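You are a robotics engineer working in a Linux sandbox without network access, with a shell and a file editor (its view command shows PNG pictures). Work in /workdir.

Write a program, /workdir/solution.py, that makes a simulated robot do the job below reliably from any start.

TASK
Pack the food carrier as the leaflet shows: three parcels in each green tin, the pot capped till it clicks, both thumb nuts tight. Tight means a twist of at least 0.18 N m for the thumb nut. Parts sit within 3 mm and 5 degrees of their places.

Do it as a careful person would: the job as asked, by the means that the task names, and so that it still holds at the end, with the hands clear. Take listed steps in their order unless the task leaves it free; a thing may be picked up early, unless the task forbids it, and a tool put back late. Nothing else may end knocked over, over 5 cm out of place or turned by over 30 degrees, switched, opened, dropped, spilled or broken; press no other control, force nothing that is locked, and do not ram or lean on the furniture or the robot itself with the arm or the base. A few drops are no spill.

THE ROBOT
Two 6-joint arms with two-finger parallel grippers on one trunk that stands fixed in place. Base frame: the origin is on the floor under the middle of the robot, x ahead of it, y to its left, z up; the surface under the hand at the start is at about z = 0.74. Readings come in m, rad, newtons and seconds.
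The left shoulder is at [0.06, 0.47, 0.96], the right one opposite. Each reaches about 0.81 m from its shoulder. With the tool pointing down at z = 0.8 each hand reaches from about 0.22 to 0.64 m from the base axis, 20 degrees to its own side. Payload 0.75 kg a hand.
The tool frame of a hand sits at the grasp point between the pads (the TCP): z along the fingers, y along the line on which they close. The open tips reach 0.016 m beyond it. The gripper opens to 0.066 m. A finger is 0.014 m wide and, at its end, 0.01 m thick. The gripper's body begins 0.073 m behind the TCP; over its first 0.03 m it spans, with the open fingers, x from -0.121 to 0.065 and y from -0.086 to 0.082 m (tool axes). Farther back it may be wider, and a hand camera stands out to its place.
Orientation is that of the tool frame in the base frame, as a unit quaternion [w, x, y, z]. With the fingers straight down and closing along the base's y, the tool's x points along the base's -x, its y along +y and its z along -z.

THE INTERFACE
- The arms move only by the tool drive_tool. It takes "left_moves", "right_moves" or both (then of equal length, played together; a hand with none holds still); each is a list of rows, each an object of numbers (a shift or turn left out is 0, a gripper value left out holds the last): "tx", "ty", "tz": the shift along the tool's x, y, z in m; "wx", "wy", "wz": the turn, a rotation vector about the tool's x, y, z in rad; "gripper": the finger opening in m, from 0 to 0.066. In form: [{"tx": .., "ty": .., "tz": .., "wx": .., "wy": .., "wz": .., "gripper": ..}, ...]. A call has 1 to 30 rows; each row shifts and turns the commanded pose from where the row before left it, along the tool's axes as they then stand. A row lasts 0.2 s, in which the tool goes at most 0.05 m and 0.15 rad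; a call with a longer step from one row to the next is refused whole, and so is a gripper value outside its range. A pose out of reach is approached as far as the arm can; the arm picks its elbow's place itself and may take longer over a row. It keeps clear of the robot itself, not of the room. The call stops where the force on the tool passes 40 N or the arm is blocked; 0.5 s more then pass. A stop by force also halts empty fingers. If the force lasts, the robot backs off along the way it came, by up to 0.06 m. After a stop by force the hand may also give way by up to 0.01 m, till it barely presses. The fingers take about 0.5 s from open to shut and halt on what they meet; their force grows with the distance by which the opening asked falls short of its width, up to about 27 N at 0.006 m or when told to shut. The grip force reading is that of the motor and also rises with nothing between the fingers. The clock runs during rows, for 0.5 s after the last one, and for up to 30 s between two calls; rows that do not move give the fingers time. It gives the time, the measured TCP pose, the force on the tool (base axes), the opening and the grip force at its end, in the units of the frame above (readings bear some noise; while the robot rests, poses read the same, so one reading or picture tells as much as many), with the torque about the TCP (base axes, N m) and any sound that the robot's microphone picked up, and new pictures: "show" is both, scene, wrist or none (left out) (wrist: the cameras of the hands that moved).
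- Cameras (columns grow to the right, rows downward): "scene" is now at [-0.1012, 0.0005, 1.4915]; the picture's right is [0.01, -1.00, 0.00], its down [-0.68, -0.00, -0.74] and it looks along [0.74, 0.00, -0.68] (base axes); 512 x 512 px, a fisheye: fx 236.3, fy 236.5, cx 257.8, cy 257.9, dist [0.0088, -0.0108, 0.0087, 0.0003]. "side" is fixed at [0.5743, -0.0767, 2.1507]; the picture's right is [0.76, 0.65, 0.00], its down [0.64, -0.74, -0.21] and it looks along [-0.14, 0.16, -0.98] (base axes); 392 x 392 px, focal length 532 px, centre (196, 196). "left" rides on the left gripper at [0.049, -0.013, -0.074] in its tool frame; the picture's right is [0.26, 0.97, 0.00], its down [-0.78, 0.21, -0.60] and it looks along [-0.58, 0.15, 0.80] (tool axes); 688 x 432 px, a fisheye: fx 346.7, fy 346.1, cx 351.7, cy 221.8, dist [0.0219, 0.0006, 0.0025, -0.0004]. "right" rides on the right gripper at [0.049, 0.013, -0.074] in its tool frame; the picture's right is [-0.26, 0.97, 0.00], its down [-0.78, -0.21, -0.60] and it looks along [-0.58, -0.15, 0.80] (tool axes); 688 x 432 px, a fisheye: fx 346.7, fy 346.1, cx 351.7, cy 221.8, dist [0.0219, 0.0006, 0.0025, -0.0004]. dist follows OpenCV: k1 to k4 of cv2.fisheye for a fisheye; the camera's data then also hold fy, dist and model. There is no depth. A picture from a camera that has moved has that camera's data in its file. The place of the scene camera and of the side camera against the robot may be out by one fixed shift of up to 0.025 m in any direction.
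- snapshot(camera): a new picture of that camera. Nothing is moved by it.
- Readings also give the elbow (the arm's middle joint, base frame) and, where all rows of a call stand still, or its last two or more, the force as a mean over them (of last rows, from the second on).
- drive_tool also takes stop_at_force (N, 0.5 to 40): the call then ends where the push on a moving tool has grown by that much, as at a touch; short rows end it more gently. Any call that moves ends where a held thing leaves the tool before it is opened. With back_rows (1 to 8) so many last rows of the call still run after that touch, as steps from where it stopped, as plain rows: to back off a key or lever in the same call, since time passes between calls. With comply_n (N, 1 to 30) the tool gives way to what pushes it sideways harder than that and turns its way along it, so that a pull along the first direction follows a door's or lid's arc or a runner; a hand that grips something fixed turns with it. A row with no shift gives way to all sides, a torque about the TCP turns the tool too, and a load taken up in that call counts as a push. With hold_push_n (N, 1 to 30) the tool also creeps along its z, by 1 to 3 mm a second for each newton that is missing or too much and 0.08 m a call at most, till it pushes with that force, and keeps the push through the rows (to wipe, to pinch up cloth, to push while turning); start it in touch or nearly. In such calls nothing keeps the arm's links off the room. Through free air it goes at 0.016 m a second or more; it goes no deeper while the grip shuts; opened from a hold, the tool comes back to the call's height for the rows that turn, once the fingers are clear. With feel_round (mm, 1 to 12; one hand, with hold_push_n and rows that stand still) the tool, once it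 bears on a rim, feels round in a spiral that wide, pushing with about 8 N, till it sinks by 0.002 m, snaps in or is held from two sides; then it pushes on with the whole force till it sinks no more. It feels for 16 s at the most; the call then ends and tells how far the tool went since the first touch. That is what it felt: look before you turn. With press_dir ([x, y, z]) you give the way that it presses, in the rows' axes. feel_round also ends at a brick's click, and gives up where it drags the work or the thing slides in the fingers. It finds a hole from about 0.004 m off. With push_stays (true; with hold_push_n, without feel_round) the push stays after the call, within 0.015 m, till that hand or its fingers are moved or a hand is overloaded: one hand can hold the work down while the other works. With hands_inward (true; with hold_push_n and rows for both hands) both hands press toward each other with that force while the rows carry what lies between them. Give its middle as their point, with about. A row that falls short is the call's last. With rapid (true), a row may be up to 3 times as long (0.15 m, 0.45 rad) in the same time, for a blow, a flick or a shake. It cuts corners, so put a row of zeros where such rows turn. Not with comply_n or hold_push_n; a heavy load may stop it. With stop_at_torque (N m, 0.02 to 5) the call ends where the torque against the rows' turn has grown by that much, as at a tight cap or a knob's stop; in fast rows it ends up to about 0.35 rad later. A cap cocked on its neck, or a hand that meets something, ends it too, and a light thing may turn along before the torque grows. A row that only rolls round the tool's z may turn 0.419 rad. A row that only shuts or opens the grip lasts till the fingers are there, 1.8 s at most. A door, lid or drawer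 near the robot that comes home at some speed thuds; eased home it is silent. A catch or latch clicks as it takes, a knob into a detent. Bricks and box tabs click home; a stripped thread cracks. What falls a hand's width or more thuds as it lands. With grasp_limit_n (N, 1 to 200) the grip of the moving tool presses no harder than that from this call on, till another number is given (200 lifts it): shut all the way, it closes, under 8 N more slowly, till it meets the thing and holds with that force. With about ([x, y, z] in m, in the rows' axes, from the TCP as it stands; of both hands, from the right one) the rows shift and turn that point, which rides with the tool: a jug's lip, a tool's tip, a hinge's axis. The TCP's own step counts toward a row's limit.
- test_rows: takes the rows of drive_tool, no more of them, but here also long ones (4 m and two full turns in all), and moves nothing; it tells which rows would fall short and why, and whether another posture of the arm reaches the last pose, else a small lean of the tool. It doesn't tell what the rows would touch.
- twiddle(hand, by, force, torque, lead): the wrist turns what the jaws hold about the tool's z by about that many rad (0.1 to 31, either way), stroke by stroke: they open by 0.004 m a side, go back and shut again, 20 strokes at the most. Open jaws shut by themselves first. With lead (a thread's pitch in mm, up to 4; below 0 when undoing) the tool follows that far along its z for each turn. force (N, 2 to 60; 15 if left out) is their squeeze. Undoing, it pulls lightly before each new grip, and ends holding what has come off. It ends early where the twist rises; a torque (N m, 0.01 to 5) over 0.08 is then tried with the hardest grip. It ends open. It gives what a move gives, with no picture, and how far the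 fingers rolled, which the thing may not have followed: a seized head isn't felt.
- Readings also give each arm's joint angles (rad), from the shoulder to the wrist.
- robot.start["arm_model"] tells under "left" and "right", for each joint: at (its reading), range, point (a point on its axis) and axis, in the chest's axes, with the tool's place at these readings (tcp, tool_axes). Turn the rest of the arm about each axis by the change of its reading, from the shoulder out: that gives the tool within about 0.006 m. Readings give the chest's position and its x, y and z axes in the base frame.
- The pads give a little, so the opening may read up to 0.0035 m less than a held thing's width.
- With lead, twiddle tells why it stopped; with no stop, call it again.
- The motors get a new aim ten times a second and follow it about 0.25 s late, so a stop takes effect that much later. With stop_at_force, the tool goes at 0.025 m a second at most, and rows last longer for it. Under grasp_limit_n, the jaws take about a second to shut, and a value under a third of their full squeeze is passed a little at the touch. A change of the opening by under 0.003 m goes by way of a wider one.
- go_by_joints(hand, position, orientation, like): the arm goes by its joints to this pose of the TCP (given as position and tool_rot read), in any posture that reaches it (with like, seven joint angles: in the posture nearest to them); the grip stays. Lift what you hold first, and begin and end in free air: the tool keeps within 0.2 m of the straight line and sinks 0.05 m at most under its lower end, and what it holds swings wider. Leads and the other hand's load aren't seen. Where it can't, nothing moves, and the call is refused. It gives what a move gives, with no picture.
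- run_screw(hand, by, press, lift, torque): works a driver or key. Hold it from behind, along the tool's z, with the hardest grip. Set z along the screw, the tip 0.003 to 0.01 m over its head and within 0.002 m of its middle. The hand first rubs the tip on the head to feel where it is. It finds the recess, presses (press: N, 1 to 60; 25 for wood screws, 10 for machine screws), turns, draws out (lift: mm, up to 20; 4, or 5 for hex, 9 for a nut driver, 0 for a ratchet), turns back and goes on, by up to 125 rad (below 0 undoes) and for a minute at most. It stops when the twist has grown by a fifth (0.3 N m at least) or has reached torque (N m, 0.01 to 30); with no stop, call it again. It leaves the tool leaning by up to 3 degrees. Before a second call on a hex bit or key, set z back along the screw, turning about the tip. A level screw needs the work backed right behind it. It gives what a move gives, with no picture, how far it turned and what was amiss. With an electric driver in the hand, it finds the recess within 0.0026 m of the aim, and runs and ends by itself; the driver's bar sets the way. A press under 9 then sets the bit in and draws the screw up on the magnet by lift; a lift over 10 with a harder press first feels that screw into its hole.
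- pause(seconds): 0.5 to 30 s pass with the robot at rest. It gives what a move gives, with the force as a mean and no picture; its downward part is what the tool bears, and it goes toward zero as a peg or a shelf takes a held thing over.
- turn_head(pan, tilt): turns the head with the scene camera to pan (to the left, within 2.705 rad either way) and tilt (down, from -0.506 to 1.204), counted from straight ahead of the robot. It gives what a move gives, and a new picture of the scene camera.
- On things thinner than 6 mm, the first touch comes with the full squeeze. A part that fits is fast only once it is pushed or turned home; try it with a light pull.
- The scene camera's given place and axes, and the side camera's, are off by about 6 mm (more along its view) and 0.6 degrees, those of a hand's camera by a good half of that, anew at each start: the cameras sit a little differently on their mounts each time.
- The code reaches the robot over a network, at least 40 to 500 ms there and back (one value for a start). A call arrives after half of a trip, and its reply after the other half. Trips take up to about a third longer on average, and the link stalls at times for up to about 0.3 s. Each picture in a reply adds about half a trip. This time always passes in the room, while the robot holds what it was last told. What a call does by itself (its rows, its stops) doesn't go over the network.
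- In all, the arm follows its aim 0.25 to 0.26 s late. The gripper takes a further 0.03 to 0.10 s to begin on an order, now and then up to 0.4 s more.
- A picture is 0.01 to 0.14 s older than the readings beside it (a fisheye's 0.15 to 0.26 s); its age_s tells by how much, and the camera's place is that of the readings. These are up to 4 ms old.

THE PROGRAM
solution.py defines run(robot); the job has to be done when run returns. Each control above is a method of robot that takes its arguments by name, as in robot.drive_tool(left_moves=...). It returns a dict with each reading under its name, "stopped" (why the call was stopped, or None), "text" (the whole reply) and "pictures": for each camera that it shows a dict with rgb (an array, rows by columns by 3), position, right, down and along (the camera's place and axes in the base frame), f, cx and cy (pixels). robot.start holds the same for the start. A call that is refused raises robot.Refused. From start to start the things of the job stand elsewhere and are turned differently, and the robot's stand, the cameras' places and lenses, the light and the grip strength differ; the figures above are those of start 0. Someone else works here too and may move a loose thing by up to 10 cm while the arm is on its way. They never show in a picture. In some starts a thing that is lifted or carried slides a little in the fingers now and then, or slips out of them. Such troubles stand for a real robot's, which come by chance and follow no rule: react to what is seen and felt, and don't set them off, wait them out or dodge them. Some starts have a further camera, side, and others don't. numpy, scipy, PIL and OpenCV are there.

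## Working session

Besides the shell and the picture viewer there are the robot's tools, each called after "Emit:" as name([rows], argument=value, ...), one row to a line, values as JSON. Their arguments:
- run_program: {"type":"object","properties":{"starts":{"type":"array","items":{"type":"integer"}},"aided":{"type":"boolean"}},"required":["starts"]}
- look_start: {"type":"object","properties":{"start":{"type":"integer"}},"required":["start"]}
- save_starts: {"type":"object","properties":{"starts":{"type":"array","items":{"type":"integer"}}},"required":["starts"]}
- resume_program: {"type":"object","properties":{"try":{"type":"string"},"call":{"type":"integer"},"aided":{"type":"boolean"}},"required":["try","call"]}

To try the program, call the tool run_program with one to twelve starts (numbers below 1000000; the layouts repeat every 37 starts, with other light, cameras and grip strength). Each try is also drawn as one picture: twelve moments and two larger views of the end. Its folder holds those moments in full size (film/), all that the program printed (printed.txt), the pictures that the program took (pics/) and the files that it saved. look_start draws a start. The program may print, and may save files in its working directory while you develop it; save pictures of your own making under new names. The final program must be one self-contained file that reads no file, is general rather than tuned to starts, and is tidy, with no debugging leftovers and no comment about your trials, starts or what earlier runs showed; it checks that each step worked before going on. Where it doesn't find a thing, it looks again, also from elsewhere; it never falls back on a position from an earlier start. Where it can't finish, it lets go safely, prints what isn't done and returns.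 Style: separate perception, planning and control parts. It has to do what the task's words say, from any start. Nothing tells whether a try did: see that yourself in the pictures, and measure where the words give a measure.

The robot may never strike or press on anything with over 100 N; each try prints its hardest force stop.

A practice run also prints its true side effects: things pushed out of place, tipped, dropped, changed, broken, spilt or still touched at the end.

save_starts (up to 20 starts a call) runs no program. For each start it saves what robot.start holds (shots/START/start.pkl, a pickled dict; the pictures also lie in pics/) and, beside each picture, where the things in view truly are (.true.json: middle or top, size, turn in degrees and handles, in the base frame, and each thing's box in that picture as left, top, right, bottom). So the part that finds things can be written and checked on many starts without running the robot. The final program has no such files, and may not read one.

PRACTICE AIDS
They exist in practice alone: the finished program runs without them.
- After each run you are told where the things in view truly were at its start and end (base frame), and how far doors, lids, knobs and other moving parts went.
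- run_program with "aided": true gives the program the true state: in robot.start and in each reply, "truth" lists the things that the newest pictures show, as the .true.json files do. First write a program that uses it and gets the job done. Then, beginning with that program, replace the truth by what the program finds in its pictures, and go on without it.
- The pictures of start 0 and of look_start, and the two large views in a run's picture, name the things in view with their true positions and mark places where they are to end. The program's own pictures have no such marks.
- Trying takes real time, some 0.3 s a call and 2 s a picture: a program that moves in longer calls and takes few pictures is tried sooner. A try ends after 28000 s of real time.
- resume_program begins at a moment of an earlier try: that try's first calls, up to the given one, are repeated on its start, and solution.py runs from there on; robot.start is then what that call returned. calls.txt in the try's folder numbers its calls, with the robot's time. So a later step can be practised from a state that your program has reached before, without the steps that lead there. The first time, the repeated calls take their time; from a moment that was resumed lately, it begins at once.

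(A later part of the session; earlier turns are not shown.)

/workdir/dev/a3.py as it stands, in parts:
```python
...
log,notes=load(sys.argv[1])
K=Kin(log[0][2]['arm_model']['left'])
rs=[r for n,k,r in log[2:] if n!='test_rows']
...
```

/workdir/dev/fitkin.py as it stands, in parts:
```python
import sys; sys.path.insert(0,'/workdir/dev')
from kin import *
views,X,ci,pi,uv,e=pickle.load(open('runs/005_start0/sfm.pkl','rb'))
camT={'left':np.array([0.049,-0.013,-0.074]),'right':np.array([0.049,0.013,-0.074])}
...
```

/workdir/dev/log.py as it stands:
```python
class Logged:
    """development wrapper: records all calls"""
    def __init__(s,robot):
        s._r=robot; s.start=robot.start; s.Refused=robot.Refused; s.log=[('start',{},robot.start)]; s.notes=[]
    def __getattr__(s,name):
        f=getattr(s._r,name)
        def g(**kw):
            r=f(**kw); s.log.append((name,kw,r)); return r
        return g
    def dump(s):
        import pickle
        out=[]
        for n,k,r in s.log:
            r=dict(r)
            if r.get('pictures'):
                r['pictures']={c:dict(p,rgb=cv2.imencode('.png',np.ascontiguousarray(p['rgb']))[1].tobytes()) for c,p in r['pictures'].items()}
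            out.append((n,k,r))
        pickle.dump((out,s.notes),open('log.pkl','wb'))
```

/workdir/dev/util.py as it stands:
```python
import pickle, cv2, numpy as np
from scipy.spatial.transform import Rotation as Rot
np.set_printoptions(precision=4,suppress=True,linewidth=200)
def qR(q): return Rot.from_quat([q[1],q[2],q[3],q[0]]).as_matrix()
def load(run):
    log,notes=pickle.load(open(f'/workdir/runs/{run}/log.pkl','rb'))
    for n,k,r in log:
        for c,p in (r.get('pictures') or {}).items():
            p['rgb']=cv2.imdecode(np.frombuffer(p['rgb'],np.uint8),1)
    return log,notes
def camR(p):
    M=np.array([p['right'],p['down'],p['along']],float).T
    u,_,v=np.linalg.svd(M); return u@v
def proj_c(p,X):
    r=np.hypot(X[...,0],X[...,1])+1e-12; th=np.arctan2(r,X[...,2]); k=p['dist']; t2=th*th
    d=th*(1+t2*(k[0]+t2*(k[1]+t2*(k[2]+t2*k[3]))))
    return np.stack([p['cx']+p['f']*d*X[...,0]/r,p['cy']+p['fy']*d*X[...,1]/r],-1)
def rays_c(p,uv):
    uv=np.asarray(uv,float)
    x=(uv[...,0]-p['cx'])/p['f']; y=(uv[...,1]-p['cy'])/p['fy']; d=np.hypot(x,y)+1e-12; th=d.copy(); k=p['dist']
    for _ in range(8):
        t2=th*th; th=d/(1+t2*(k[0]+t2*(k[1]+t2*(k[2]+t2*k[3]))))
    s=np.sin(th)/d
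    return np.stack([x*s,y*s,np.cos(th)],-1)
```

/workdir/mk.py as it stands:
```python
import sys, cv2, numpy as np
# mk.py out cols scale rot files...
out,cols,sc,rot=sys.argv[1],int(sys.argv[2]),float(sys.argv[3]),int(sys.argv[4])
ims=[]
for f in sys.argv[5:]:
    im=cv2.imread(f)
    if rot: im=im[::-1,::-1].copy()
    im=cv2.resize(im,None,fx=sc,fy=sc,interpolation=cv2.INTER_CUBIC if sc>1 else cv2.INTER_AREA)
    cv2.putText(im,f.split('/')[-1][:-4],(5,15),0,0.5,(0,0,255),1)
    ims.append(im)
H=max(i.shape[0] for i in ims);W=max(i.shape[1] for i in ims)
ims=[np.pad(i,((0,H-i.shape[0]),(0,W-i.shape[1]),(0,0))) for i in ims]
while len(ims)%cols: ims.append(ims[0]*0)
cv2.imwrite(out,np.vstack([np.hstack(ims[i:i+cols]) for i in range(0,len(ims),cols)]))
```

```bash
mkdir -p /workdir/src && cd /workdir && cat > src/a_head.py <<'E'
"""Packs the food carrier: tins, parcels, pot, cap, lid and thumb nuts, in the leaflet's order.

Poses are 4x4 matrices in the base frame; lengths are in m and angles in rad.
"""
import itertools
from dataclasses import dataclass, field

import cv2
import numpy as np
from scipy.ndimage import map_coordinates
from scipy.spatial.transform import Rotation

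MM = 0.001
DEG = np.pi / 180
UP = np.array([0.0, 0.0, 1.0])


# ======================================================================================
# Geometry
# ======================================================================================

def turn(rotvec):
    """Rotation matrix of a rotation vector."""
    return cv2.Rodrigues(np.asarray(rotvec, float))[0]


def rotvec_of(matrix):
    return Rotation.from_matrix(matrix[:3, :3]).as_rotvec()


def pose(position=(0, 0, 0), rotation=None):
    out = np.eye(4)
    out[:3, 3] = position
    if rotation is not None:
        out[:3, :3] = rotation
    return out


def upright(x, y, z, yaw=0.0):
    return pose((x, y, z), turn(UP * yaw))


def inverse(p):
    return pose(-p[:3, :3].T @ p[:3, 3], p[:3, :3].T)


def apply(p, points):
    return np.asarray(points, float) @ p[:3, :3].T + p[:3, 3]


def shifted(p, shift):
    return pose(p[:3, 3] + shift, p[:3, :3])


def raised(p, height):
    return shifted(p, UP * height)


def at_height(p, z):
    return raised(p, z - p[2, 3])


def nudged(p, step):
    """The pose shifted by step[:3] and turned about its own origin by step[3:], in the outer axes."""
    return pose(p[:3, 3] + step[:3], turn(step[3:]) @ p[:3, :3])


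def difference(a, b):
    """The step that nudges pose b onto pose a."""
    return np.r_[a[:3, 3] - b[:3, 3], rotvec_of(a[:3, :3] @ b[:3, :3].T)]


def yaw_of(p):
    return np.arctan2(p[1, 0], p[0, 0])


def tilt_of(p):
    return np.arccos(min(1.0, abs(p[2, 2])))


def wrapped(angle, period=2 * np.pi):
    return (angle + period / 2) % period - period / 2


def unit(v):
    return v / (np.linalg.norm(v, axis=-1, keepdims=True) + 1e-12)


def heading(angle):
    angle = np.asarray(angle, float)
    return np.stack([np.cos(angle), np.sin(angle), 0 * angle], -1)


def tool_down(position, yaw=0.0, pitch=0.0):
    """A tool pose with the fingers down; the hand's camera looks along the yaw, and a pitch swings the tips that way."""
    return pose(position, turn(UP * yaw) @ turn((0, -pitch, 0)) @ np.diag([-1.0, 1.0, -1.0]))
E
cat > src/k_chain.py <<'E'


class Chain:
    """The kinematics of one arm, from the robot's own arm model."""

    def __init__(self, model, chest):
        self.used = [j for j, axis in enumerate(model['axis']) if np.any(axis)]
        self.rest = np.array(model['at'])[self.used]
        self.limits = np.array(model['range'])[self.used]
        self.points = apply(chest, np.array(model['point'])[self.used])
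        self.axes = unit(np.array(model['axis'])[self.used]) @ chest[:3, :3].T
        self.tool = chest @ pose(model['tcp'], Rotation.from_matrix(np.array(model['tool_axes']).T).as_matrix())
        self.shoulder = self.points[1]

    def forward(self, joints):
        """The tool's pose and its Jacobian."""
        rotation, shift = np.eye(3), np.zeros(3)
        points, axes = np.empty((6, 3)), np.empty((6, 3))
        for j, angle in enumerate(joints - self.rest):
            points[j], axes[j] = rotation @ self.points[j] + shift, rotation @ self.axes[j]
            rotation = rotation @ turn(self.axes[j] * angle)
            shift = points[j] - rotation @ self.points[j]
        tool = pose(shift, rotation) @ self.tool
        return tool, np.vstack([np.cross(axes, tool[:3, 3] - points).T, axes.T])

    def solve(self, target, seed):
        """The joint angles near the seed that give the pose, or None."""
        joints = seed.copy()
        for _ in range(30):
            tool, jacobian = self.forward(joints)
            error = difference(target, tool)
            if np.abs(error).max() < 1e-6:
                return joints
            step = np.linalg.solve(jacobian.T @ jacobian + 1e-7 * np.eye(6), jacobian.T @ error)
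            joints = joints + step * min(1.0, 0.5 / np.abs(step).max())
        return None
E
cat > dev/arm0.py <<'E'
class Arm:
    def __init__(s,robot,name,offsets):
        s.robot=robot; s.name=name; st=robot.start
        s.chain=Chain(robot.model[name],pose((0,0,0.96))); s.offsets=np.radians(offsets); s.read(st); s.aim=s.reading.copy()
    def read(s,r):
        s.last=r; q=np.array(r[s.name+'_joint angles'])[s.chain.used]
        T,J=s.chain.forward(q); q=q+np.linalg.pinv(J[:3])@(np.array(r[s.name+'_position'])-T[:3,3])
        s.q=q; s.reading=s.chain.forward(q)[0]; s.pose=s.chain.forward(q+s.offsets)[0]; s.width=r[s.name+'_grip_width']; s.force=np.array(r[s.name+'_force'])
    def sync(s): s.aim=s.reading.copy()
    def target(s): return s.chain.forward(s.chain.solve(s.aim,s.q)+s.offsets)[0]
    def rows(s,goals,step=0.03,astep=0.1):
        out=[]; q=s.chain.solve(s.aim,s.q)+s.offsets; A=s.chain.forward(q)[0]
        for G in goals:
            d=difference(G,A); n=max(1,int(np.ceil(max(np.linalg.norm(d[:3])/step,np.linalg.norm(d[3:])/astep))))
            for k in range(1,n+1):
                u=k/n; u=0.3*u+0.7*u*u*(3-2*u)
                q=s.chain.solve(nudged(A,d*u),q); T=s.chain.forward(q-s.offsets)[0]; D=inverse(s.aim)@T; s.aim=T
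                out.append(dict(zip(('tx','ty','tz','wx','wy','wz'),map(float,np.r_[D[:3,3],rotvec_of(D)]))))
            A=G
        return out
    def drive(s,rows,show=None,tag='',**kw):
        while rows:
            part,rows=rows[:30],rows[30:]
            s.read(s.robot.drive_tool(**{s.name+'_moves':part},**kw,**({'show':show} if show and not rows else {})))
            if s.last['stopped']: s.sync(); break
        e=difference(s.reading,s.aim)
        print(f"{len(s.robot.log)-1:3d} {s.name[0]} {tag:8s} p {np.round(s.pose[:3,3]*1e3,1)} e {np.round(e[:3]*1e3,1)} {np.round(e[3:]/DEG,1)} F {s.force} M {s.last[s.name+'_wrist_torque']} w {s.width} g {s.last[s.name+'_finger_force']} {s.last['stopped'] or ''} {s.last.get('sound') or s.last.get('sounds') or ''}")
        return s.last
    def go(s,*goals,step=0.03,grip=None,rest=0,**kw):
        rows=s.rows(goals,step)+[{} for _ in range(rest)]
        if grip is not None: rows[0]['gripper']=grip
        return s.drive(rows,**kw)
    def grip(s,w,**kw): return s.drive([dict(gripper=w),{}],tag='grip',**kw)
    def hover(s,G,tol=0.8*MM,hop=0.02,tries=4,**kw):
        for k in range(tries):
            s.go(raised(G,hop),raised(G,hop),raised(G,hop/2),G,tag='hover'); s.sync()
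            e=difference(s.pose,G)
            if np.hypot(*e[:2])<tol and np.linalg.norm(e[3:])<0.5*DEG and abs(e[2])<2*MM: break
def truth(robot,name,near=None):
    r=robot.snapshot(camera='scene'); th=[t for t in r['truth']['things'] if name in t['name']] if isinstance(r['truth'],dict) else [t for t in r['truth'] if name in t['name']]
    if near is not None: th.sort(key=lambda t:np.linalg.norm(np.array(t['centre'])[:2]-np.array(near)[:2]))
    t=th[0] if th else None
    if t: print('   truth',t['name'],t['centre'],t['yaw'],t['tilt'],t['foot_top_z'])
    return t
def run(robot):
    robot=Logged(robot); robot.model=MODEL
    np.set_printoptions(suppress=True,linewidth=200)
    try: body(robot)
    finally: robot.dump()
E
cat >> dev/log.py <<'E'
E
sed -i 's/^class Logged:/import pickle\nclass Logged:/' dev/log.py
python3 - <<'E'
import pickle
st=pickle.load(open('/workdir/shots/0/start.pkl','rb'))
open('/workdir/dev/model0.py','w').write('MODEL='+repr(st['arm_model'])+'\n')
import sys; sys.path.insert(0,'/workdir/dev')
from util import *
log,_=load('005_start0'); print(type(log[0][2]['truth']), str(log[0][2]['truth'])[:300])
E
python3 dev/fitkin.py | head -5
cat > dev/x1.py <<'E'
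def body(robot):
    L=Arm(robot,'left',[1.7,0.56,-0.7,-4.4,0,-1.16]); R=Arm(robot,'right',[-0.6,-0.2,0,0.7,0.9,1.0])
    R.go(tool_down((0.33,0.0,1.0),80*DEG,25*DEG),tag='watch')
    c=np.array([0.272,0.543,0.778]); ear=-92*DEG
    for ang,depth in ((90,0.010),(90,0.0),(65,0.005)):
        a=wrapped(ear,np.pi)-ang*DEG   # direction from the centre to the grip
        G=tool_down(c+heading(a)*0.065-UP*depth,a-np.pi/2)
        L.go(raised(G,0.08),rest=2,show='wrist',tag='above')
        L.go(raised(G,0.04),grip=0.03,rest=2)
        L.hover(raised(G,0.03)); L.go(G,step=0.01,show='wrist',tag='in')
        L.grip(0.0,show='wrist')
        truth(robot,'ribbed',c)
        L.go(raised(G,0.15),rest=2,show='wrist',tag='lift')
        truth(robot,'ribbed',c)
        if ang==65: break
        L.go(raised(G,0.02)); L.go(raised(G,-0.003),step=0.005,tag='down'); L.grip(0.03); L.go(raised(G,0.08),grip=0.066)
        t=truth(robot,'ribbed',c); c[:2]=t['centre'][:2]; ear=t['yaw']*DEG
    t=truth(robot,'ribbed',c)
    H=inverse(L.pose)@upright(*t['centre'][:2],t['centre'][2]+0.019,wrapped(t['yaw']*DEG,np.pi))
    print(np.round(H,4))
    F=upright(0.296,0.281,0.878+0.008+0.007,95*DEG)
    G=F@inverse(H)
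    if G[0,3]<F[0,3]: G=F@upright(0,0,0,np.pi)@inverse(H)
    L.go(at_height(L.pose,0.96),at_height(G,0.96)); L.hover(G)
    robot.snapshot(camera='left'); robot.snapshot(camera='right'); truth(robot,'ribbed',F[:3,3])
E
cat > bx.sh <<'E'
#!/bin/bash
cd /workdir; cat src/a_head.py src/k_chain.py dev/log.py dev/model0.py dev/arm0.py "$@" > solution.py
E
chmod +x bx.sh; ./bx.sh dev/x1.py; python3 -c "import solution"
```

```text
<class 'list'> [{'name': 'carrier frame', 'centre': [0.296, 0.281, 0.809], 'size': [0.184, 0.14, 0.138], 'yaw': -85.0, 'tilt': 0, 'foot_top_z': [0.74, 0.878]}, {'name': 'ribbed tin', 'centre': [0.272, 0.543, 0.759], 'size': [0.177, 0.134, 0.038], 'yaw': -92.0, 'tilt': 0, 'foot_top_z': [0.74, 0.778]}, {'name': 'ste
 cost 33.80640533193994 rms [0.0744 0.3074 0.1343 1.3579 0.5582 0.7539] [0.122  0.2814 0.0745 1.3407 0.4958 0.7893]
 G [ 0.2227 -0.7187 -1.3832] [ 5.401   0.287  -4.2276] 0.004211231695172003
 off [ 1.6889  0.5585 -0.7116 -4.4444 -0.0349 -1.1649] cam [-0.895  -0.0021 -0.0208] [-6.2332  6.1958  6.2467] comp [ 0. -0. -0. -0.] bl [ 0. -0.  0.  0. -0. -0.]
 off [-0.6183 -0.2109 -0.0287  0.709   0.9303  1.0219] cam [0.2925 0.0199 0.0094] [-3.5185 -0.5707  1.5182] comp [0. 0. 0. 0.] bl [0. 0. 0. 0. 0. 0.]
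c cost 33.28283861231165 rms [0.0736 0.3146 0.1351 1.357  0.5566 0.785 ] [0.1342 0.2586 0.0775 1.3341 0.4788 0.759 ]
```

```bash
cd /workdir; sed -i 's/a-np.pi\/2)/a+np.pi\/2)/; s/((90,0.010),(90,0.0),(65,0.005))/((90,0.010),(90,0.0),(90,0.005))/; s/if ang==65: break/if depth==0.005: break/' dev/x1.py; ./bx.sh dev/x1.py
```

```text
(no output)
```

Emit:
run_program(starts=[0], aided=true)

```text
start 0: the program ran to its end; ended at 76 s after 54 calls; force stops 0; side effects: none; picture: runs/008_start0/film.png
truly, at the start (base frame, m): carrier frame middle [0.296, 0.281, 0.809], turned -85.0 degrees; ribbed tin middle [0.272, 0.543, 0.759], turned -92.0 degrees; steamed leaf parcel middle [0.254, 0.042, 0.753], turned -117.0 degrees; steamed leaf parcel middle [0.344, 0.043, 0.753], turned 21.0 degrees; steamed leaf parcel middle [0.514, -0.208, 0.749], turned 55.0 degrees; ribbed tin middle [0.51, 0.54, 0.759], turned -168.0 degrees; steamed leaf parcel middle [0.433, -0.254, 0.749], turned -77.0 degrees; steamed leaf parcel middle [0.262, -0.232, 0.749], turned -134.0 degrees; steamed leaf parcel middle [0.523, -0.105, 0.749], turned 131.0 degrees; sauce tin middle [0.464, 0.313, 0.759], turned -90.0 degrees; chilli paste pot middle [0.617, -0.115, 0.753], turned -65.0 degrees; carrier lid middle [0.486, 0.075, 0.762], turned -90.0 degrees; pot cap middle [0.315, -0.14, 0.745], turned -17.0 degrees; thumb nut middle [0.412, -0.138, 0.748], turned 94.0 degrees; thumb nut middle [0.442, -0.092, 0.748], turned -108.0 degrees; parcel tray middle [0.293, 0.043, 0.745], turned -95.0 degrees
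truly, at the end (base frame, m): carrier frame middle [0.296, 0.281, 0.809], turned -85.0 degrees; ribbed tin middle [0.267, 0.54, 0.759], turned -87.0 degrees; steamed leaf parcel middle [0.254, 0.042, 0.753], turned -117.0 degrees; steamed leaf parcel middle [0.344, 0.043, 0.753], turned 21.0 degrees; steamed leaf parcel middle [0.514, -0.208, 0.749], turned 55.0 degrees; ribbed tin middle [0.51, 0.54, 0.759], turned -168.0 degrees; steamed leaf parcel middle [0.433, -0.254, 0.749], turned -77.0 degrees; steamed leaf parcel middle [0.262, -0.232, 0.749], turned -134.0 degrees; steamed leaf parcel middle [0.523, -0.105, 0.749], turned 131.0 degrees; sauce tin middle [0.464, 0.313, 0.759], turned -90.0 degrees; chilli paste pot middle [0.617, -0.115, 0.753], turned -65.0 degrees; carrier lid middle [0.486, 0.075, 0.762], turned -90.0 degrees; pot cap middle [0.315, -0.14, 0.745], turned -17.0 degrees; thumb nut middle [0.412, -0.138, 0.748], turned 94.0 degrees; thumb nut middle [0.442, -0.092, 0.748], turned -108.0 degrees; parcel tray middle [0.293, 0.043, 0.745], turned -95.0 degrees
.  24. ] F [0.  0.3 3.5] M [0.0, -0.01, 0.01] w 0.0301 g 0.0  
 32 l          p [216.8 537.8 921.5] e [15.7 -0.5 63.3] [-1.9  1.2 24.3] F [-0.1 -0.4 -5.8] M [0.28, -0.21, -0.02] w 0.0658 g 0.0  
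   truth ribbed tin [0.267, 0.54, 0.759] -87.0 0 [0.74, 0.778]
 34 l above    p [219.9 539.2 921.4] e [18.9  0.7 68.1] [-1.7  0.4 24.2] F [ 0.  -1.1  3.5] M [-0.07, 0.33, -0.03] w 0.0658 g 0.2  
 35 l          p [218.2 537.6 882.7] e [17.9 -2.2 69.1] [-1.7  0.2 24.1] F [-0.1  1.   6.6] M [-0.16, 0.31, 0.03] w 0.0299 g 0.0  
 36 l hover    p [217.6 538.  873.7] e [17.5 -2.1 70. ] [-1.8  0.1 23.8] F [0.9 0.5 5.6] M [-0.06, 0.32, -0.07] w 0.0299 g 0.1  
 37 l hover    p [210.9 537.6 846.9] e [10.2 -1.5 43.3] [-1.1 -0.1 11.3] F [1.3 0.3 5.9] M [-0.17, 0.32, 0.02] w 0.0299 g 0.0  
 38 l hover    p [210.7 537.6 846.7] e [10.  -1.5 43.1] [-1.  -0.1 11.3] F [-0.2 -0.5  5.7] M [-0.16, 0.27, -0.01] w 0.0299 g 0.1  
 39 l hover    p [210.6 537.5 846.6] e [ 9.9 -1.6 43. ] [-1.1 -0.1 11.3] F [1.  0.7 6. ] M [-0.13, 0.28, 0.0] w 0.0299 g 0.1  
 40 l in       p [210.5 537.5 846.5] e [11.1 -4.1 72.3] [-1.7 -0.6 11. ] F [ 1.  -0.4  5.1] M [-0.17, 0.28, -0.01] w 0.0299 g 0.1  
 41 l grip     p [210.2 537.1 845.7] e [10.8 -4.5 71.6] [-1.8 -0.4 11. ] F [-1.3  0.4  3.7] M [0.0, 0.08, -0.03] w 0.0001 g 21.1  
   truth ribbed tin [0.267, 0.54, 0.759] -87.0 0 [0.74, 0.778]
 43 l lift     p [209.7 537.1 988.3] e [ 8.3 -0.1 65.5] [-1.8  0.7 11.1] F [ 1.  -0.9 -6.9] M [0.27, -0.26, 0.0] w 0.0001 g 21.4  
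   truth ribbed tin [0.267, 0.54, 0.759] -87.0 0 [0.74, 0.778]
   truth ribbed tin [0.267, 0.54, 0.759] -87.0 0 [0.74, 0.778]
[[-0.9771 -0.212  -0.0197 -0.0081]
 [-0.212   0.9773 -0.006   0.0573]
 [ 0.0205 -0.0017 -0.9998  0.2101]
 [ 0.      0.      0.      1.    ]]
 47 l          p [ 353.8  379.6 1031.8] e [ 1.  90.4 71.7] [ 0.4  3.5 58.5] F [-9.   2.5 -4.3] M [-0.07, 0.06, 0.04] w 0.0001 g 21.4  
 48 l hover    p [ 364.9  378.3 1175.3] e [12.8 91.2 72.5] [ 0.7  3.7 58.6] F [11.7 -2.7  9.8] M [-0.03, 0.32, -0.08] w 0.0001 g 20.9  
 49 l hover    p [ 364.5  378.1 1174.4] e [12.4 91.  71.6] [ 0.7  3.7 58.6] F [ 7.5 -1.   5.9] M [-0.02, 0.23, -0.06] w 0.0001 g 21.0  
 50 l hover    p [ 364.3  376.2 1173.6] e [12.2 89.1 70.8] [ 0.6  3.6 58.3] F [11.7 -3.   9.4] M [0.15, 0.3, -0.01] w 0.0001 g 21.4  
 51 l hover    p [ 362.7  371.2 1173.4] e [10.5 84.2 70.5] [ 0.8  3.3 57.3] F [ 9.2 -1.7  8. ] M [0.06, 0.33, -0.07] w 0.0001 g 20.9  
   truth ribbed tin [0.267, 0.54, 0.759] -87.0 0 [0.74, 0.778]
```

```bash
cd /workdir; head -36 runs/008_start0/printed.txt | cut -c1-220; python3 - <<'E'
import sys; sys.path.insert(0,'/workdir/dev')
from util import *
log,_=load('008_start0')
for i in (2,3,4,5,6): print(i,log[i][2]['text'][:1500],'\n')
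E
```

```text
  1 r watch    p [330.3   0.6 992.1] e [ 0.2  0.6 -7.9] [-0.7  0.4 -0.1] F [10.4 16.1  2.3] M [-0.34, 0.11, 0.07] w 0.066 g 0.0  
  2 l above    p [339.9 539.6 851.9] e [ 3.  -1.1  3.9] [-0.1 -0.8 -0.3] F [1.7 0.7 5.5] M [-0.03, 0.35, -0.12] w 0.0658 g 0.0  
  3 l          p [340.  538.7 810.1] e [ 3.2 -1.8  2.2] [-0.3 -0.9  0.1] F [1.6 0.8 4.2] M [-0.15, 0.3, 0.06] w 0.0301 g 0.2  
  4 l hover    p [340.9 538.9 800.5] e [ 4.1 -1.7  2.5] [-0.3 -0.8 -0.2] F [ 2.8 -0.2  5.7] M [-0.04, 0.32, -0.08] w 0.0301 g 0.0  
  5 l hover    p [338.  540.3 799.3] e [ 1.1 -0.5  1.3] [-0.2  0.   0.1] F [2.6 0.8 5.1] M [-0.17, 0.26, 0.06] w 0.0301 g 0.1  
  6 l hover    p [336.9 540.8 797.7] e [-0.1  0.1 -0.3] [0.  0.  0.2] F [2.1 0.5 4.9] M [-0.07, 0.27, -0.1] w 0.0301 g 0.0  
  7 l in       p [336.4 540.4 768.6] e [-0.6 -0.3  0.6] [-0.  -0.4 -0.1] F [1.7 1.5 5.1] M [-0.14, 0.3, 0.07] w 0.0301 g 0.0  
  8 l grip     p [335.9 540.1 767.6] e [-1.1 -0.6 -0.4] [-0.  -0.2 -0.4] F [-3.3 -0.7  5.9] M [0.09, -0.13, 0.01] w 0.0031 g 27.0  
   truth ribbed tin [0.268, 0.539, 0.759] -88.0 0 [0.74, 0.778]
 10 l lift     p [330.6 539.8 908.5] e [-6.4 -1.1 -9.5] [-0.2  1.7  0.2] F [ 1.1  1.  -8.7] M [0.16, -0.41, -0.03] w 0.0033 g 27.1  
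   truth ribbed tin [0.262, 0.537, 0.901] -87.0 2 [0.88, 0.922]
 12 l          p [335.2 540.5 787.8] e [-1.8 -0.1 -0.2] [ 0.1 -0.3 -0.1] F [ 2.8 -0.3  3.5] M [-0.05, 0.16, -0.12] w 0.0033 g 27.1  
 13 l down     p [335.1 541.7 767.5] e [-1.8  0.8  2.4] [0.1 0.  0.3] F [-3.7 -0.9 18.4] M [-0.25, 0.37, 0.07] w 0.0033 g 27.0  
 14 l grip     p [335.5 541.3 764.8] e [-1.4  0.6 -0.2] [ 0.  -0.2 -0.2] F [2.7 1.2 5.5] M [-0.03, 0.33, -0.06] w 0.0304 g 0.1  
 15 l          p [329.8 539.5 839.1] e [-7.2 -1.3 -8.9] [-0.1  1.3 -0.1] F [-1.3 -0.2 -7.3] M [0.14, -0.22, -0.04] w 0.0659 g 0.0  
   truth ribbed tin [0.267, 0.54, 0.759] -87.0 0 [0.74, 0.778]
 18 l above    p [223.2 538.6 853.8] e [20.3  2.9 -3.9] [-0.7  1.8 28.9] F [ 7.3  3.4 -4.1] M [0.22, -0.28, -0.04] w 0.0659 g 0.2  
 19 l          p [223.3 538.1 854.3] e [21.9  0.  36.1] [-1.2  1.2 28.2] F [5.1 1.4 0.8] M [0.02, 0.18, -0.05] w 0.03 g 0.1  
 20 l hover    p [220.5 537.3 846.5] e [19.4 -1.2 38.2] [-1.4  0.8 28. ] F [ 2.  -0.9  4.6] M [-0.04, 0.3, -0.08] w 0.03 g 0.0  
 21 l hover    p [219.2 537.1 844.3] e [17.9 -1.3 35.9] [-1.   0.9 24.8] F [0.5 0.3 5.6] M [-0.24, 0.24, 0.09] w 0.03 g 0.1  
 22 l hover    p [219.1 537.1 844.2] e [17.8 -1.3 35.8] [-1.   0.9 24.8] F [0.9 0.8 5.2] M [-0.22, 0.26, 0.09] w 0.03 g 0.0  
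 23 l hover    p [219.  537.  844.1] e [17.7 -1.4 35.7] [-1.   0.9 24.8] F [0.7 0.7 6. ] M [-0.2, 0.24, 0.08] w 0.03 g 0.0  
 24 l in       p [218.8 536.9 844. ] e [18.8 -3.8 65. ] [-1.6  0.4 24.5] F [0.4 0.9 4.6] M [-0.23, 0.22, 0.05] w 0.03 g 0.1  
 25 l grip     p [219.1 537.6 843.8] e [19.1 -3.1 64.8] [-1.6  0.3 24.3] F [0.  1.1 4. ] M [0.0, -0.08, 0.04] w 0.0 g 20.9  
   truth ribbed tin [0.267, 0.54, 0.759] -87.0 0 [0.74, 0.778]
 27 l lift     p [220.2 540.2 986. ] e [18.3  3.4 58.2] [-1.6  1.4 24. ] F [-0.1 -0.2 -5.6] M [0.27, -0.25, 0.01] w 0.0 g 21.2  
   truth ribbed tin [0.267, 0.54, 0.759] -87.0 0 [0.74, 0.778]
 29 l          p [219.3 538.4 864.5] e [19.1 -1.7 65.7] [-1.6  0.2 24.1] F [0.5 1.  4.6] M [-0.2, 0.2, 0.03] w 0.0 g 21.1  
 30 l down     p [217.8 537.9 844.4] e [18.1 -3.1 68.5] [-1.9 -0.1 24.1] F [-0.4  1.3  5.6] M [-0.12, 0.3, -0.1] w 0.0 g 21.7  
 31 l grip     p [217.6 537.8 844.2] e [17.9 -3.2 68.3] [-1.9 -0.  24. ] F [0.  0.3 3.5] M [0.0, -0.01, 0.01] w 0.0301 g 0.0  
 32 l          p [216.8 537.8 921.5] e [15.7 -0.5 63.3] [-1.9  1.2 24.3] F [-0.1 -0.4 -5.8] M [0.28, -0.21, -0.02] w 0.0658 g 0.0  
   truth ribbed tin [0.267, 0.54, 0.759] -87.0 0 [0.74, 0.778]
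 34 l above    p [219.9 539.2 921.4] e [18.9  0.7 68.1] [-1.7  0.4 24.2] F [ 0.  -1.1  3.5] M [-0.07, 0.33, -0.03] w 0.0658 g 0.2  
 35 l          p [218.2 537.6 882.7] e [17.9 -2.2 69.1] [-1.7  0.2 24.1] F [-0.1  1.   6.6] M [-0.16, 0.31, 0.03] w 0.0299 g 0.0  
 36 l hover    p [217.6 538.  873.7] e [17.5 -2.1 70. ] [-1.8  0.1 23.8] F [0.9 0.5 5.6] M [-0.06, 0.32, -0.07] w 0.0299 g 0.1  
 37 l hover    p [210.9 537.6 846.9] e [10.2 -1.5 43.3] [-1.1 -0.1 11.3] F [1.3 0.3 5.9] M [-0.17, 0.32, 0.02] w 0.0299 g 0.0  
2 time_s: 8.1
left_position: [0.3373, 0.5363, 0.8524]
left_tool_rot: [0.011, 0.729, -0.684, 0.029]
left_force: [1.7, 0.7, 5.5]
left_mean force: [1.63, 0.11, 5.3]
left_wrist_torque: [-0.03, 0.35, -0.12]
left_grip_width: 0.0658
left_finger_force: 0.0
left_joint angles: [-0.278, 0.019, 0.0, 2.313, 0.087, 0.799, 1.295]
left_elbow: [0.1239, 0.4894, 1.2608]
right_position: [0.3286, 0.0043, 0.9914]
right_tool_rot: [0.168, -0.638, 0.74, 0.132]
right_force: [7.7, 12.2, 1.5]
right_mean force: [8.11, 13.3, 0.98]
right_wrist_torque: [-0.24, 0.06, 0.04]
right_grip_width: 0.066
right_finger_force: 0.0
right_joint angles: [0.998, 0.393, 0.0, 1.316, 0.18, 1.038, -0.485]
right_elbow: [0.1538, -0.3264, 1.2108]
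left joints allow a turn about the tool's z of: [4.363, -1.745]
chest position: [0.0001, 0.0, 0.9599]
chest axes: [[1.0, 0.0, 0.0], [0.0, 1.0, 0.0], [0.0, 0.0, 1.0]]
head pan, tilt: [0.005, 0.745] 

3 time_s: 9.7
left_position: [0.337, 0.5372, 0.811]
left_tool_rot: [0.009, 0.734, -0.679, 0.027]
left_force: [1.6, 0.8, 4.2]
left_mean force: [1.76, 0.68, 4.65]
left_wrist_torque: [-0.15, 0.3, 0.06]
left_grip_width: 0.0301
left_finger_force: 0.2
left_joint angles: [-0.278, 0.14, 0.0, 2.351, 0.094, 0.641, 1.295]
left_elbow: [0.1585, 0.4996, 1.2496]
right_position: [0.3284, 0.0041, 0.9915]
right_tool_rot: [0.168, -0.638, 0.74, 0.132]
right_force: [5.2, 8.5, -0.8]
right_mean force: [5.72, 8.72, -0.42]
right_wrist_torque: [-0.17, 0.01, 0.01]
right_grip_width: 0.066
right_finger_force: 0.1
right_joint angles: [0.998, 0.393, 0.0, 1.316, 0.18, 1.038, -0.485]
right_elbow: [0.1538, -0.3264, 1.2108]
left joints allow a turn about the tool's z of: [4.363, -1.745]
chest position: [0.0001, 0.0, 0.9599]
chest axes: [[1.0, 0.0, 0.0], [0.0, 1.0, 0.0], [0.0, 0.0, 1.0]]
head pan, tilt: [0.005, 0.745] 

4 time_s: 11.1
left_position: [0.3378, 0.5378, 0.8014]
left_tool_rot: [0.009, 0.732, -0.68, 0.025]
left_force: [2.8, -0.2, 5.7]
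left_wrist_torque: [-0.04, 0.32, -0.08]
left_grip_width: 0.0301
left_finger_force: 0.0
left_joint angles: [-0.278, 0.173, 0.0, 2.353, 0.094, 0.609, 1.29]
left_elbow: [0.167, 0.4982, 1.2418]
right_position: [0.3284, 0.0041, 0.9917]
right_tool_rot: [0.168, -0.638, 0.74, 0.132]
right_force: [4.6, 8.5, -0.2]
right_wrist_torque: [-0.16, 0.08, 0.02]
right_grip_width: 0.066
right_finger_force: 0.1
right_joint angles: [0.998, 0.391, 0.0, 1.318, 0.18, 1.038, -0.485]
right_elbow: [0.15, -0.3287, 1.2131]
left joints allow a turn about the tool's z of: [4.363, -1.745]
chest position: [0.0001, 0.0, 0.9599]
chest axes: [[1.0, 0.0, 0.0], [0.0, 1.0, 0.0], [0.0, 0.0, 1.0]]
head pan, tilt: [0.005, 0.745] 

5 time_s: 12.6
left_position: [0.3348, 0.539, 0.8002]
left_tool_rot: [0.013, 0.735, -0.678, 0.02]
left_force: [2.6, 0.8, 5.1]
left_wrist_torque: [-0.17, 0.26, 0.06]
left_grip_width: 0.0301
left_finger_force: 0.1
left_joint angles: [-0.279, 0.175, 0.0, 2.353, 0.082, 0.618, 1.304]
left_elbow: [0.1688, 0.4988, 1.2429]
right_position: [0.3284, 0.0041, 0.992]
right_tool_rot: [0.168, -0.638, 0.74, 0.132]
right_force: [5.2, 8.5, 0.0]
right_wrist_torque: [-0.14, 0.02, -0.01]
right_grip_width: 0.066
right_finger_force: 0.1
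right_joint angles: [0.998, 0.391, 0.0, 1.318, 0.18, 1.038, -0.485]
right_elbow: [0.1538, -0.3267, 1.2151]
left joints allow a turn about the tool's z of: [4.363, -1.745]
chest position: [0.0001, 0.0, 0.9599]
chest axes: [[1.0, 0.0, 0.0], [0.0, 1.0, 0.0], [0.0, 0.0, 1.0]]
head pan, tilt: [0.005, 0.745] 

6 time_s: 14.1
left_position: [0.3336, 0.5396, 0.7986]
left_tool_rot: [0.012, 0.735, -0.677, 0.018]
left_force: [2.1, 0.5, 4.9]
left_wrist_torque: [-0.07, 0.27, -0.1]
left_grip_width: 0.0301
left_finger_force: 0.0
left_joint angles: [-0.279, 0.178, 0.0, 2.358, 0.077, 0.609, 1.309]
left_elbow: [0.1688, 0.4988, 1.2429]
right_position: [0.3286, 0.0039, 0.9922]
right_tool_rot: [0.168, -0.638, 0.74, 0.132]
right_force: [4.5, 7.4, -0.2]
right_wrist_torque: [-0.15, 0.04, 0.05]
right_grip_width: 0.066
right_finger_force: 0.0
right_joint angles: [0.998, 0.391, 0.0, 1.318, 0.18, 1.038, -0.485]
right_elbow: [0.1538, -0.3267, 1.2151]
left joints allow a turn about the tool's z of: [4.363, -1.745]
chest position: [0.0001, 0.0, 0.9599]
chest axes: [[1.0, 0.0, 0.0], [0.0, 1.0, 0.0], [0.0, 0.0, 1.0]]
head pan, tilt: [0.005, 0.745] 
```

```bash
cd /workdir; cat > /tmp/a.py <<'E'
import sys; sys.path.insert(0,'/workdir/dev')
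from util import *
ims=[]
for s in range(0,24):
    st=pickle.load(open(f'shots/{s}/start.pkl','rb'))
    im=st['pictures']['left']['rgb'][::-1,::-1,::-1]
    ims.append(cv2.resize(im,None,fx=.5,fy=.5,interpolation=cv2.INTER_AREA))
cv2.imwrite('v/a.png',np.vstack([np.hstack(ims[i:i+4]) for i in range(0,24,4)]))
E
python3 /tmp/a.py; ls runs/008_start0/pics | head -30; P=runs/008_start0/pics; python3 mk.py v/b.png 2 1.0 0 $P/002_left.png $P/007_left.png $P/008_left.png $P/010_left.png
```

```text
000_left.json
000_left.png
000_right.json
000_right.png
000_scene.json
000_scene.png
000_side.json
000_side.png
002_left.json
002_left.png
009_left.json
009_left.png
010_left.json
010_left.png
011_scene.json
011_scene.png
012_left.json
012_left.png
013_scene.json
013_scene.png
019_scene.json
019_scene.png
022_left.json
022_left.png
029_left.json
029_left.png
030_left.json
030_left.png
031_scene.json
031_scene.png[ WARN:0@0.033] global loadsave.cpp:275 findDecoder imread_('runs/008_start0/pics/007_left.png'): can't open/read file: check file path/integrity
Traceback (most recent call last):
  File "/workdir/mk.py", line 8, in <module>
    im=cv2.resize(im,None,fx=sc,fy=sc,interpolation=cv2.INTER_CUBIC if sc>1 else cv2.INTER_AREA)
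cv2.error: OpenCV(4.12.0) /io/opencv/modules/imgproc/src/resize.cpp:4208: error: (-215:Assertion failed) !ssize.empty() in function 'resize'
```

View /workdir/v/a.png

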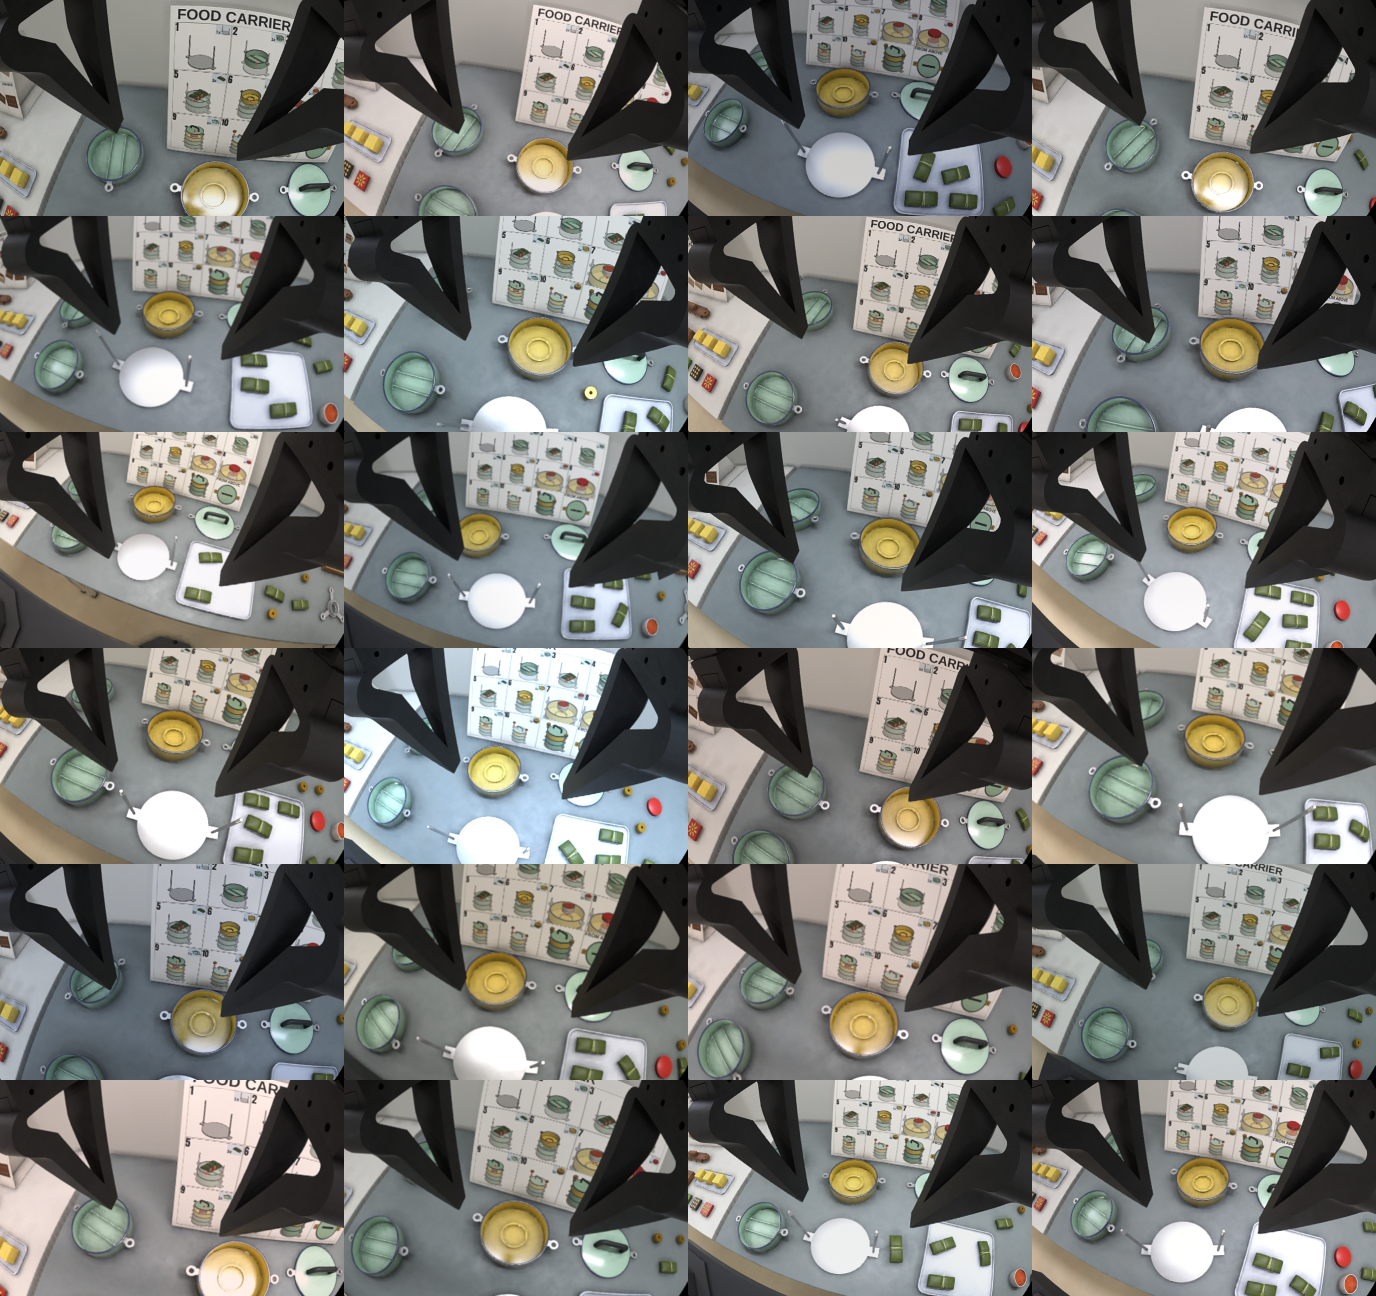

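View /workdir/v/b.png

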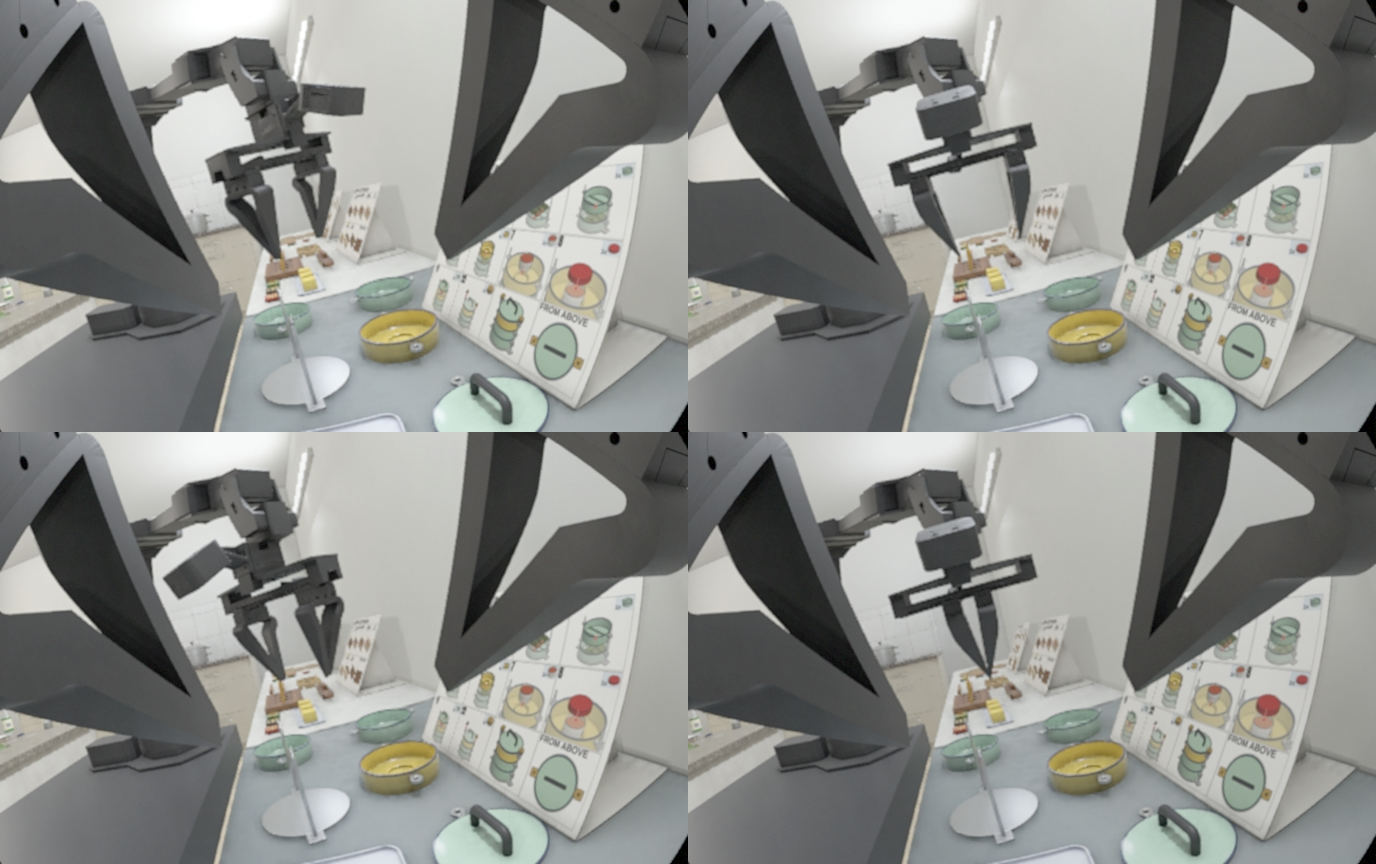

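```bash
cd /workdir; P=runs/008_start0/pics; python3 mk.py v/b.png 2 1.0 0 $P/002_left.png $P/009_left.png $P/010_left.png $P/012_left.png; cat > /tmp/a.py <<'E'
import sys; sys.path.insert(0,'/workdir/dev')
from util import *
import json
ims=[]
for s in (2,4,5,7,9,13,16,17,19,22,23,12):
    st=pickle.load(open(f'shots/{s}/start.pkl','rb'))
    im=st['pictures']['left']['rgb'][::-1,::-1,::-1]
    ims.append(cv2.resize(im[0:230,230:600],None,fx=1.2,fy=1.2))
cv2.imwrite('v/a.png',np.vstack([np.hstack(ims[i:i+3]) for i in range(0,12,3)]))
E
python3 /tmp/a.py
```

```text
(no output)
```

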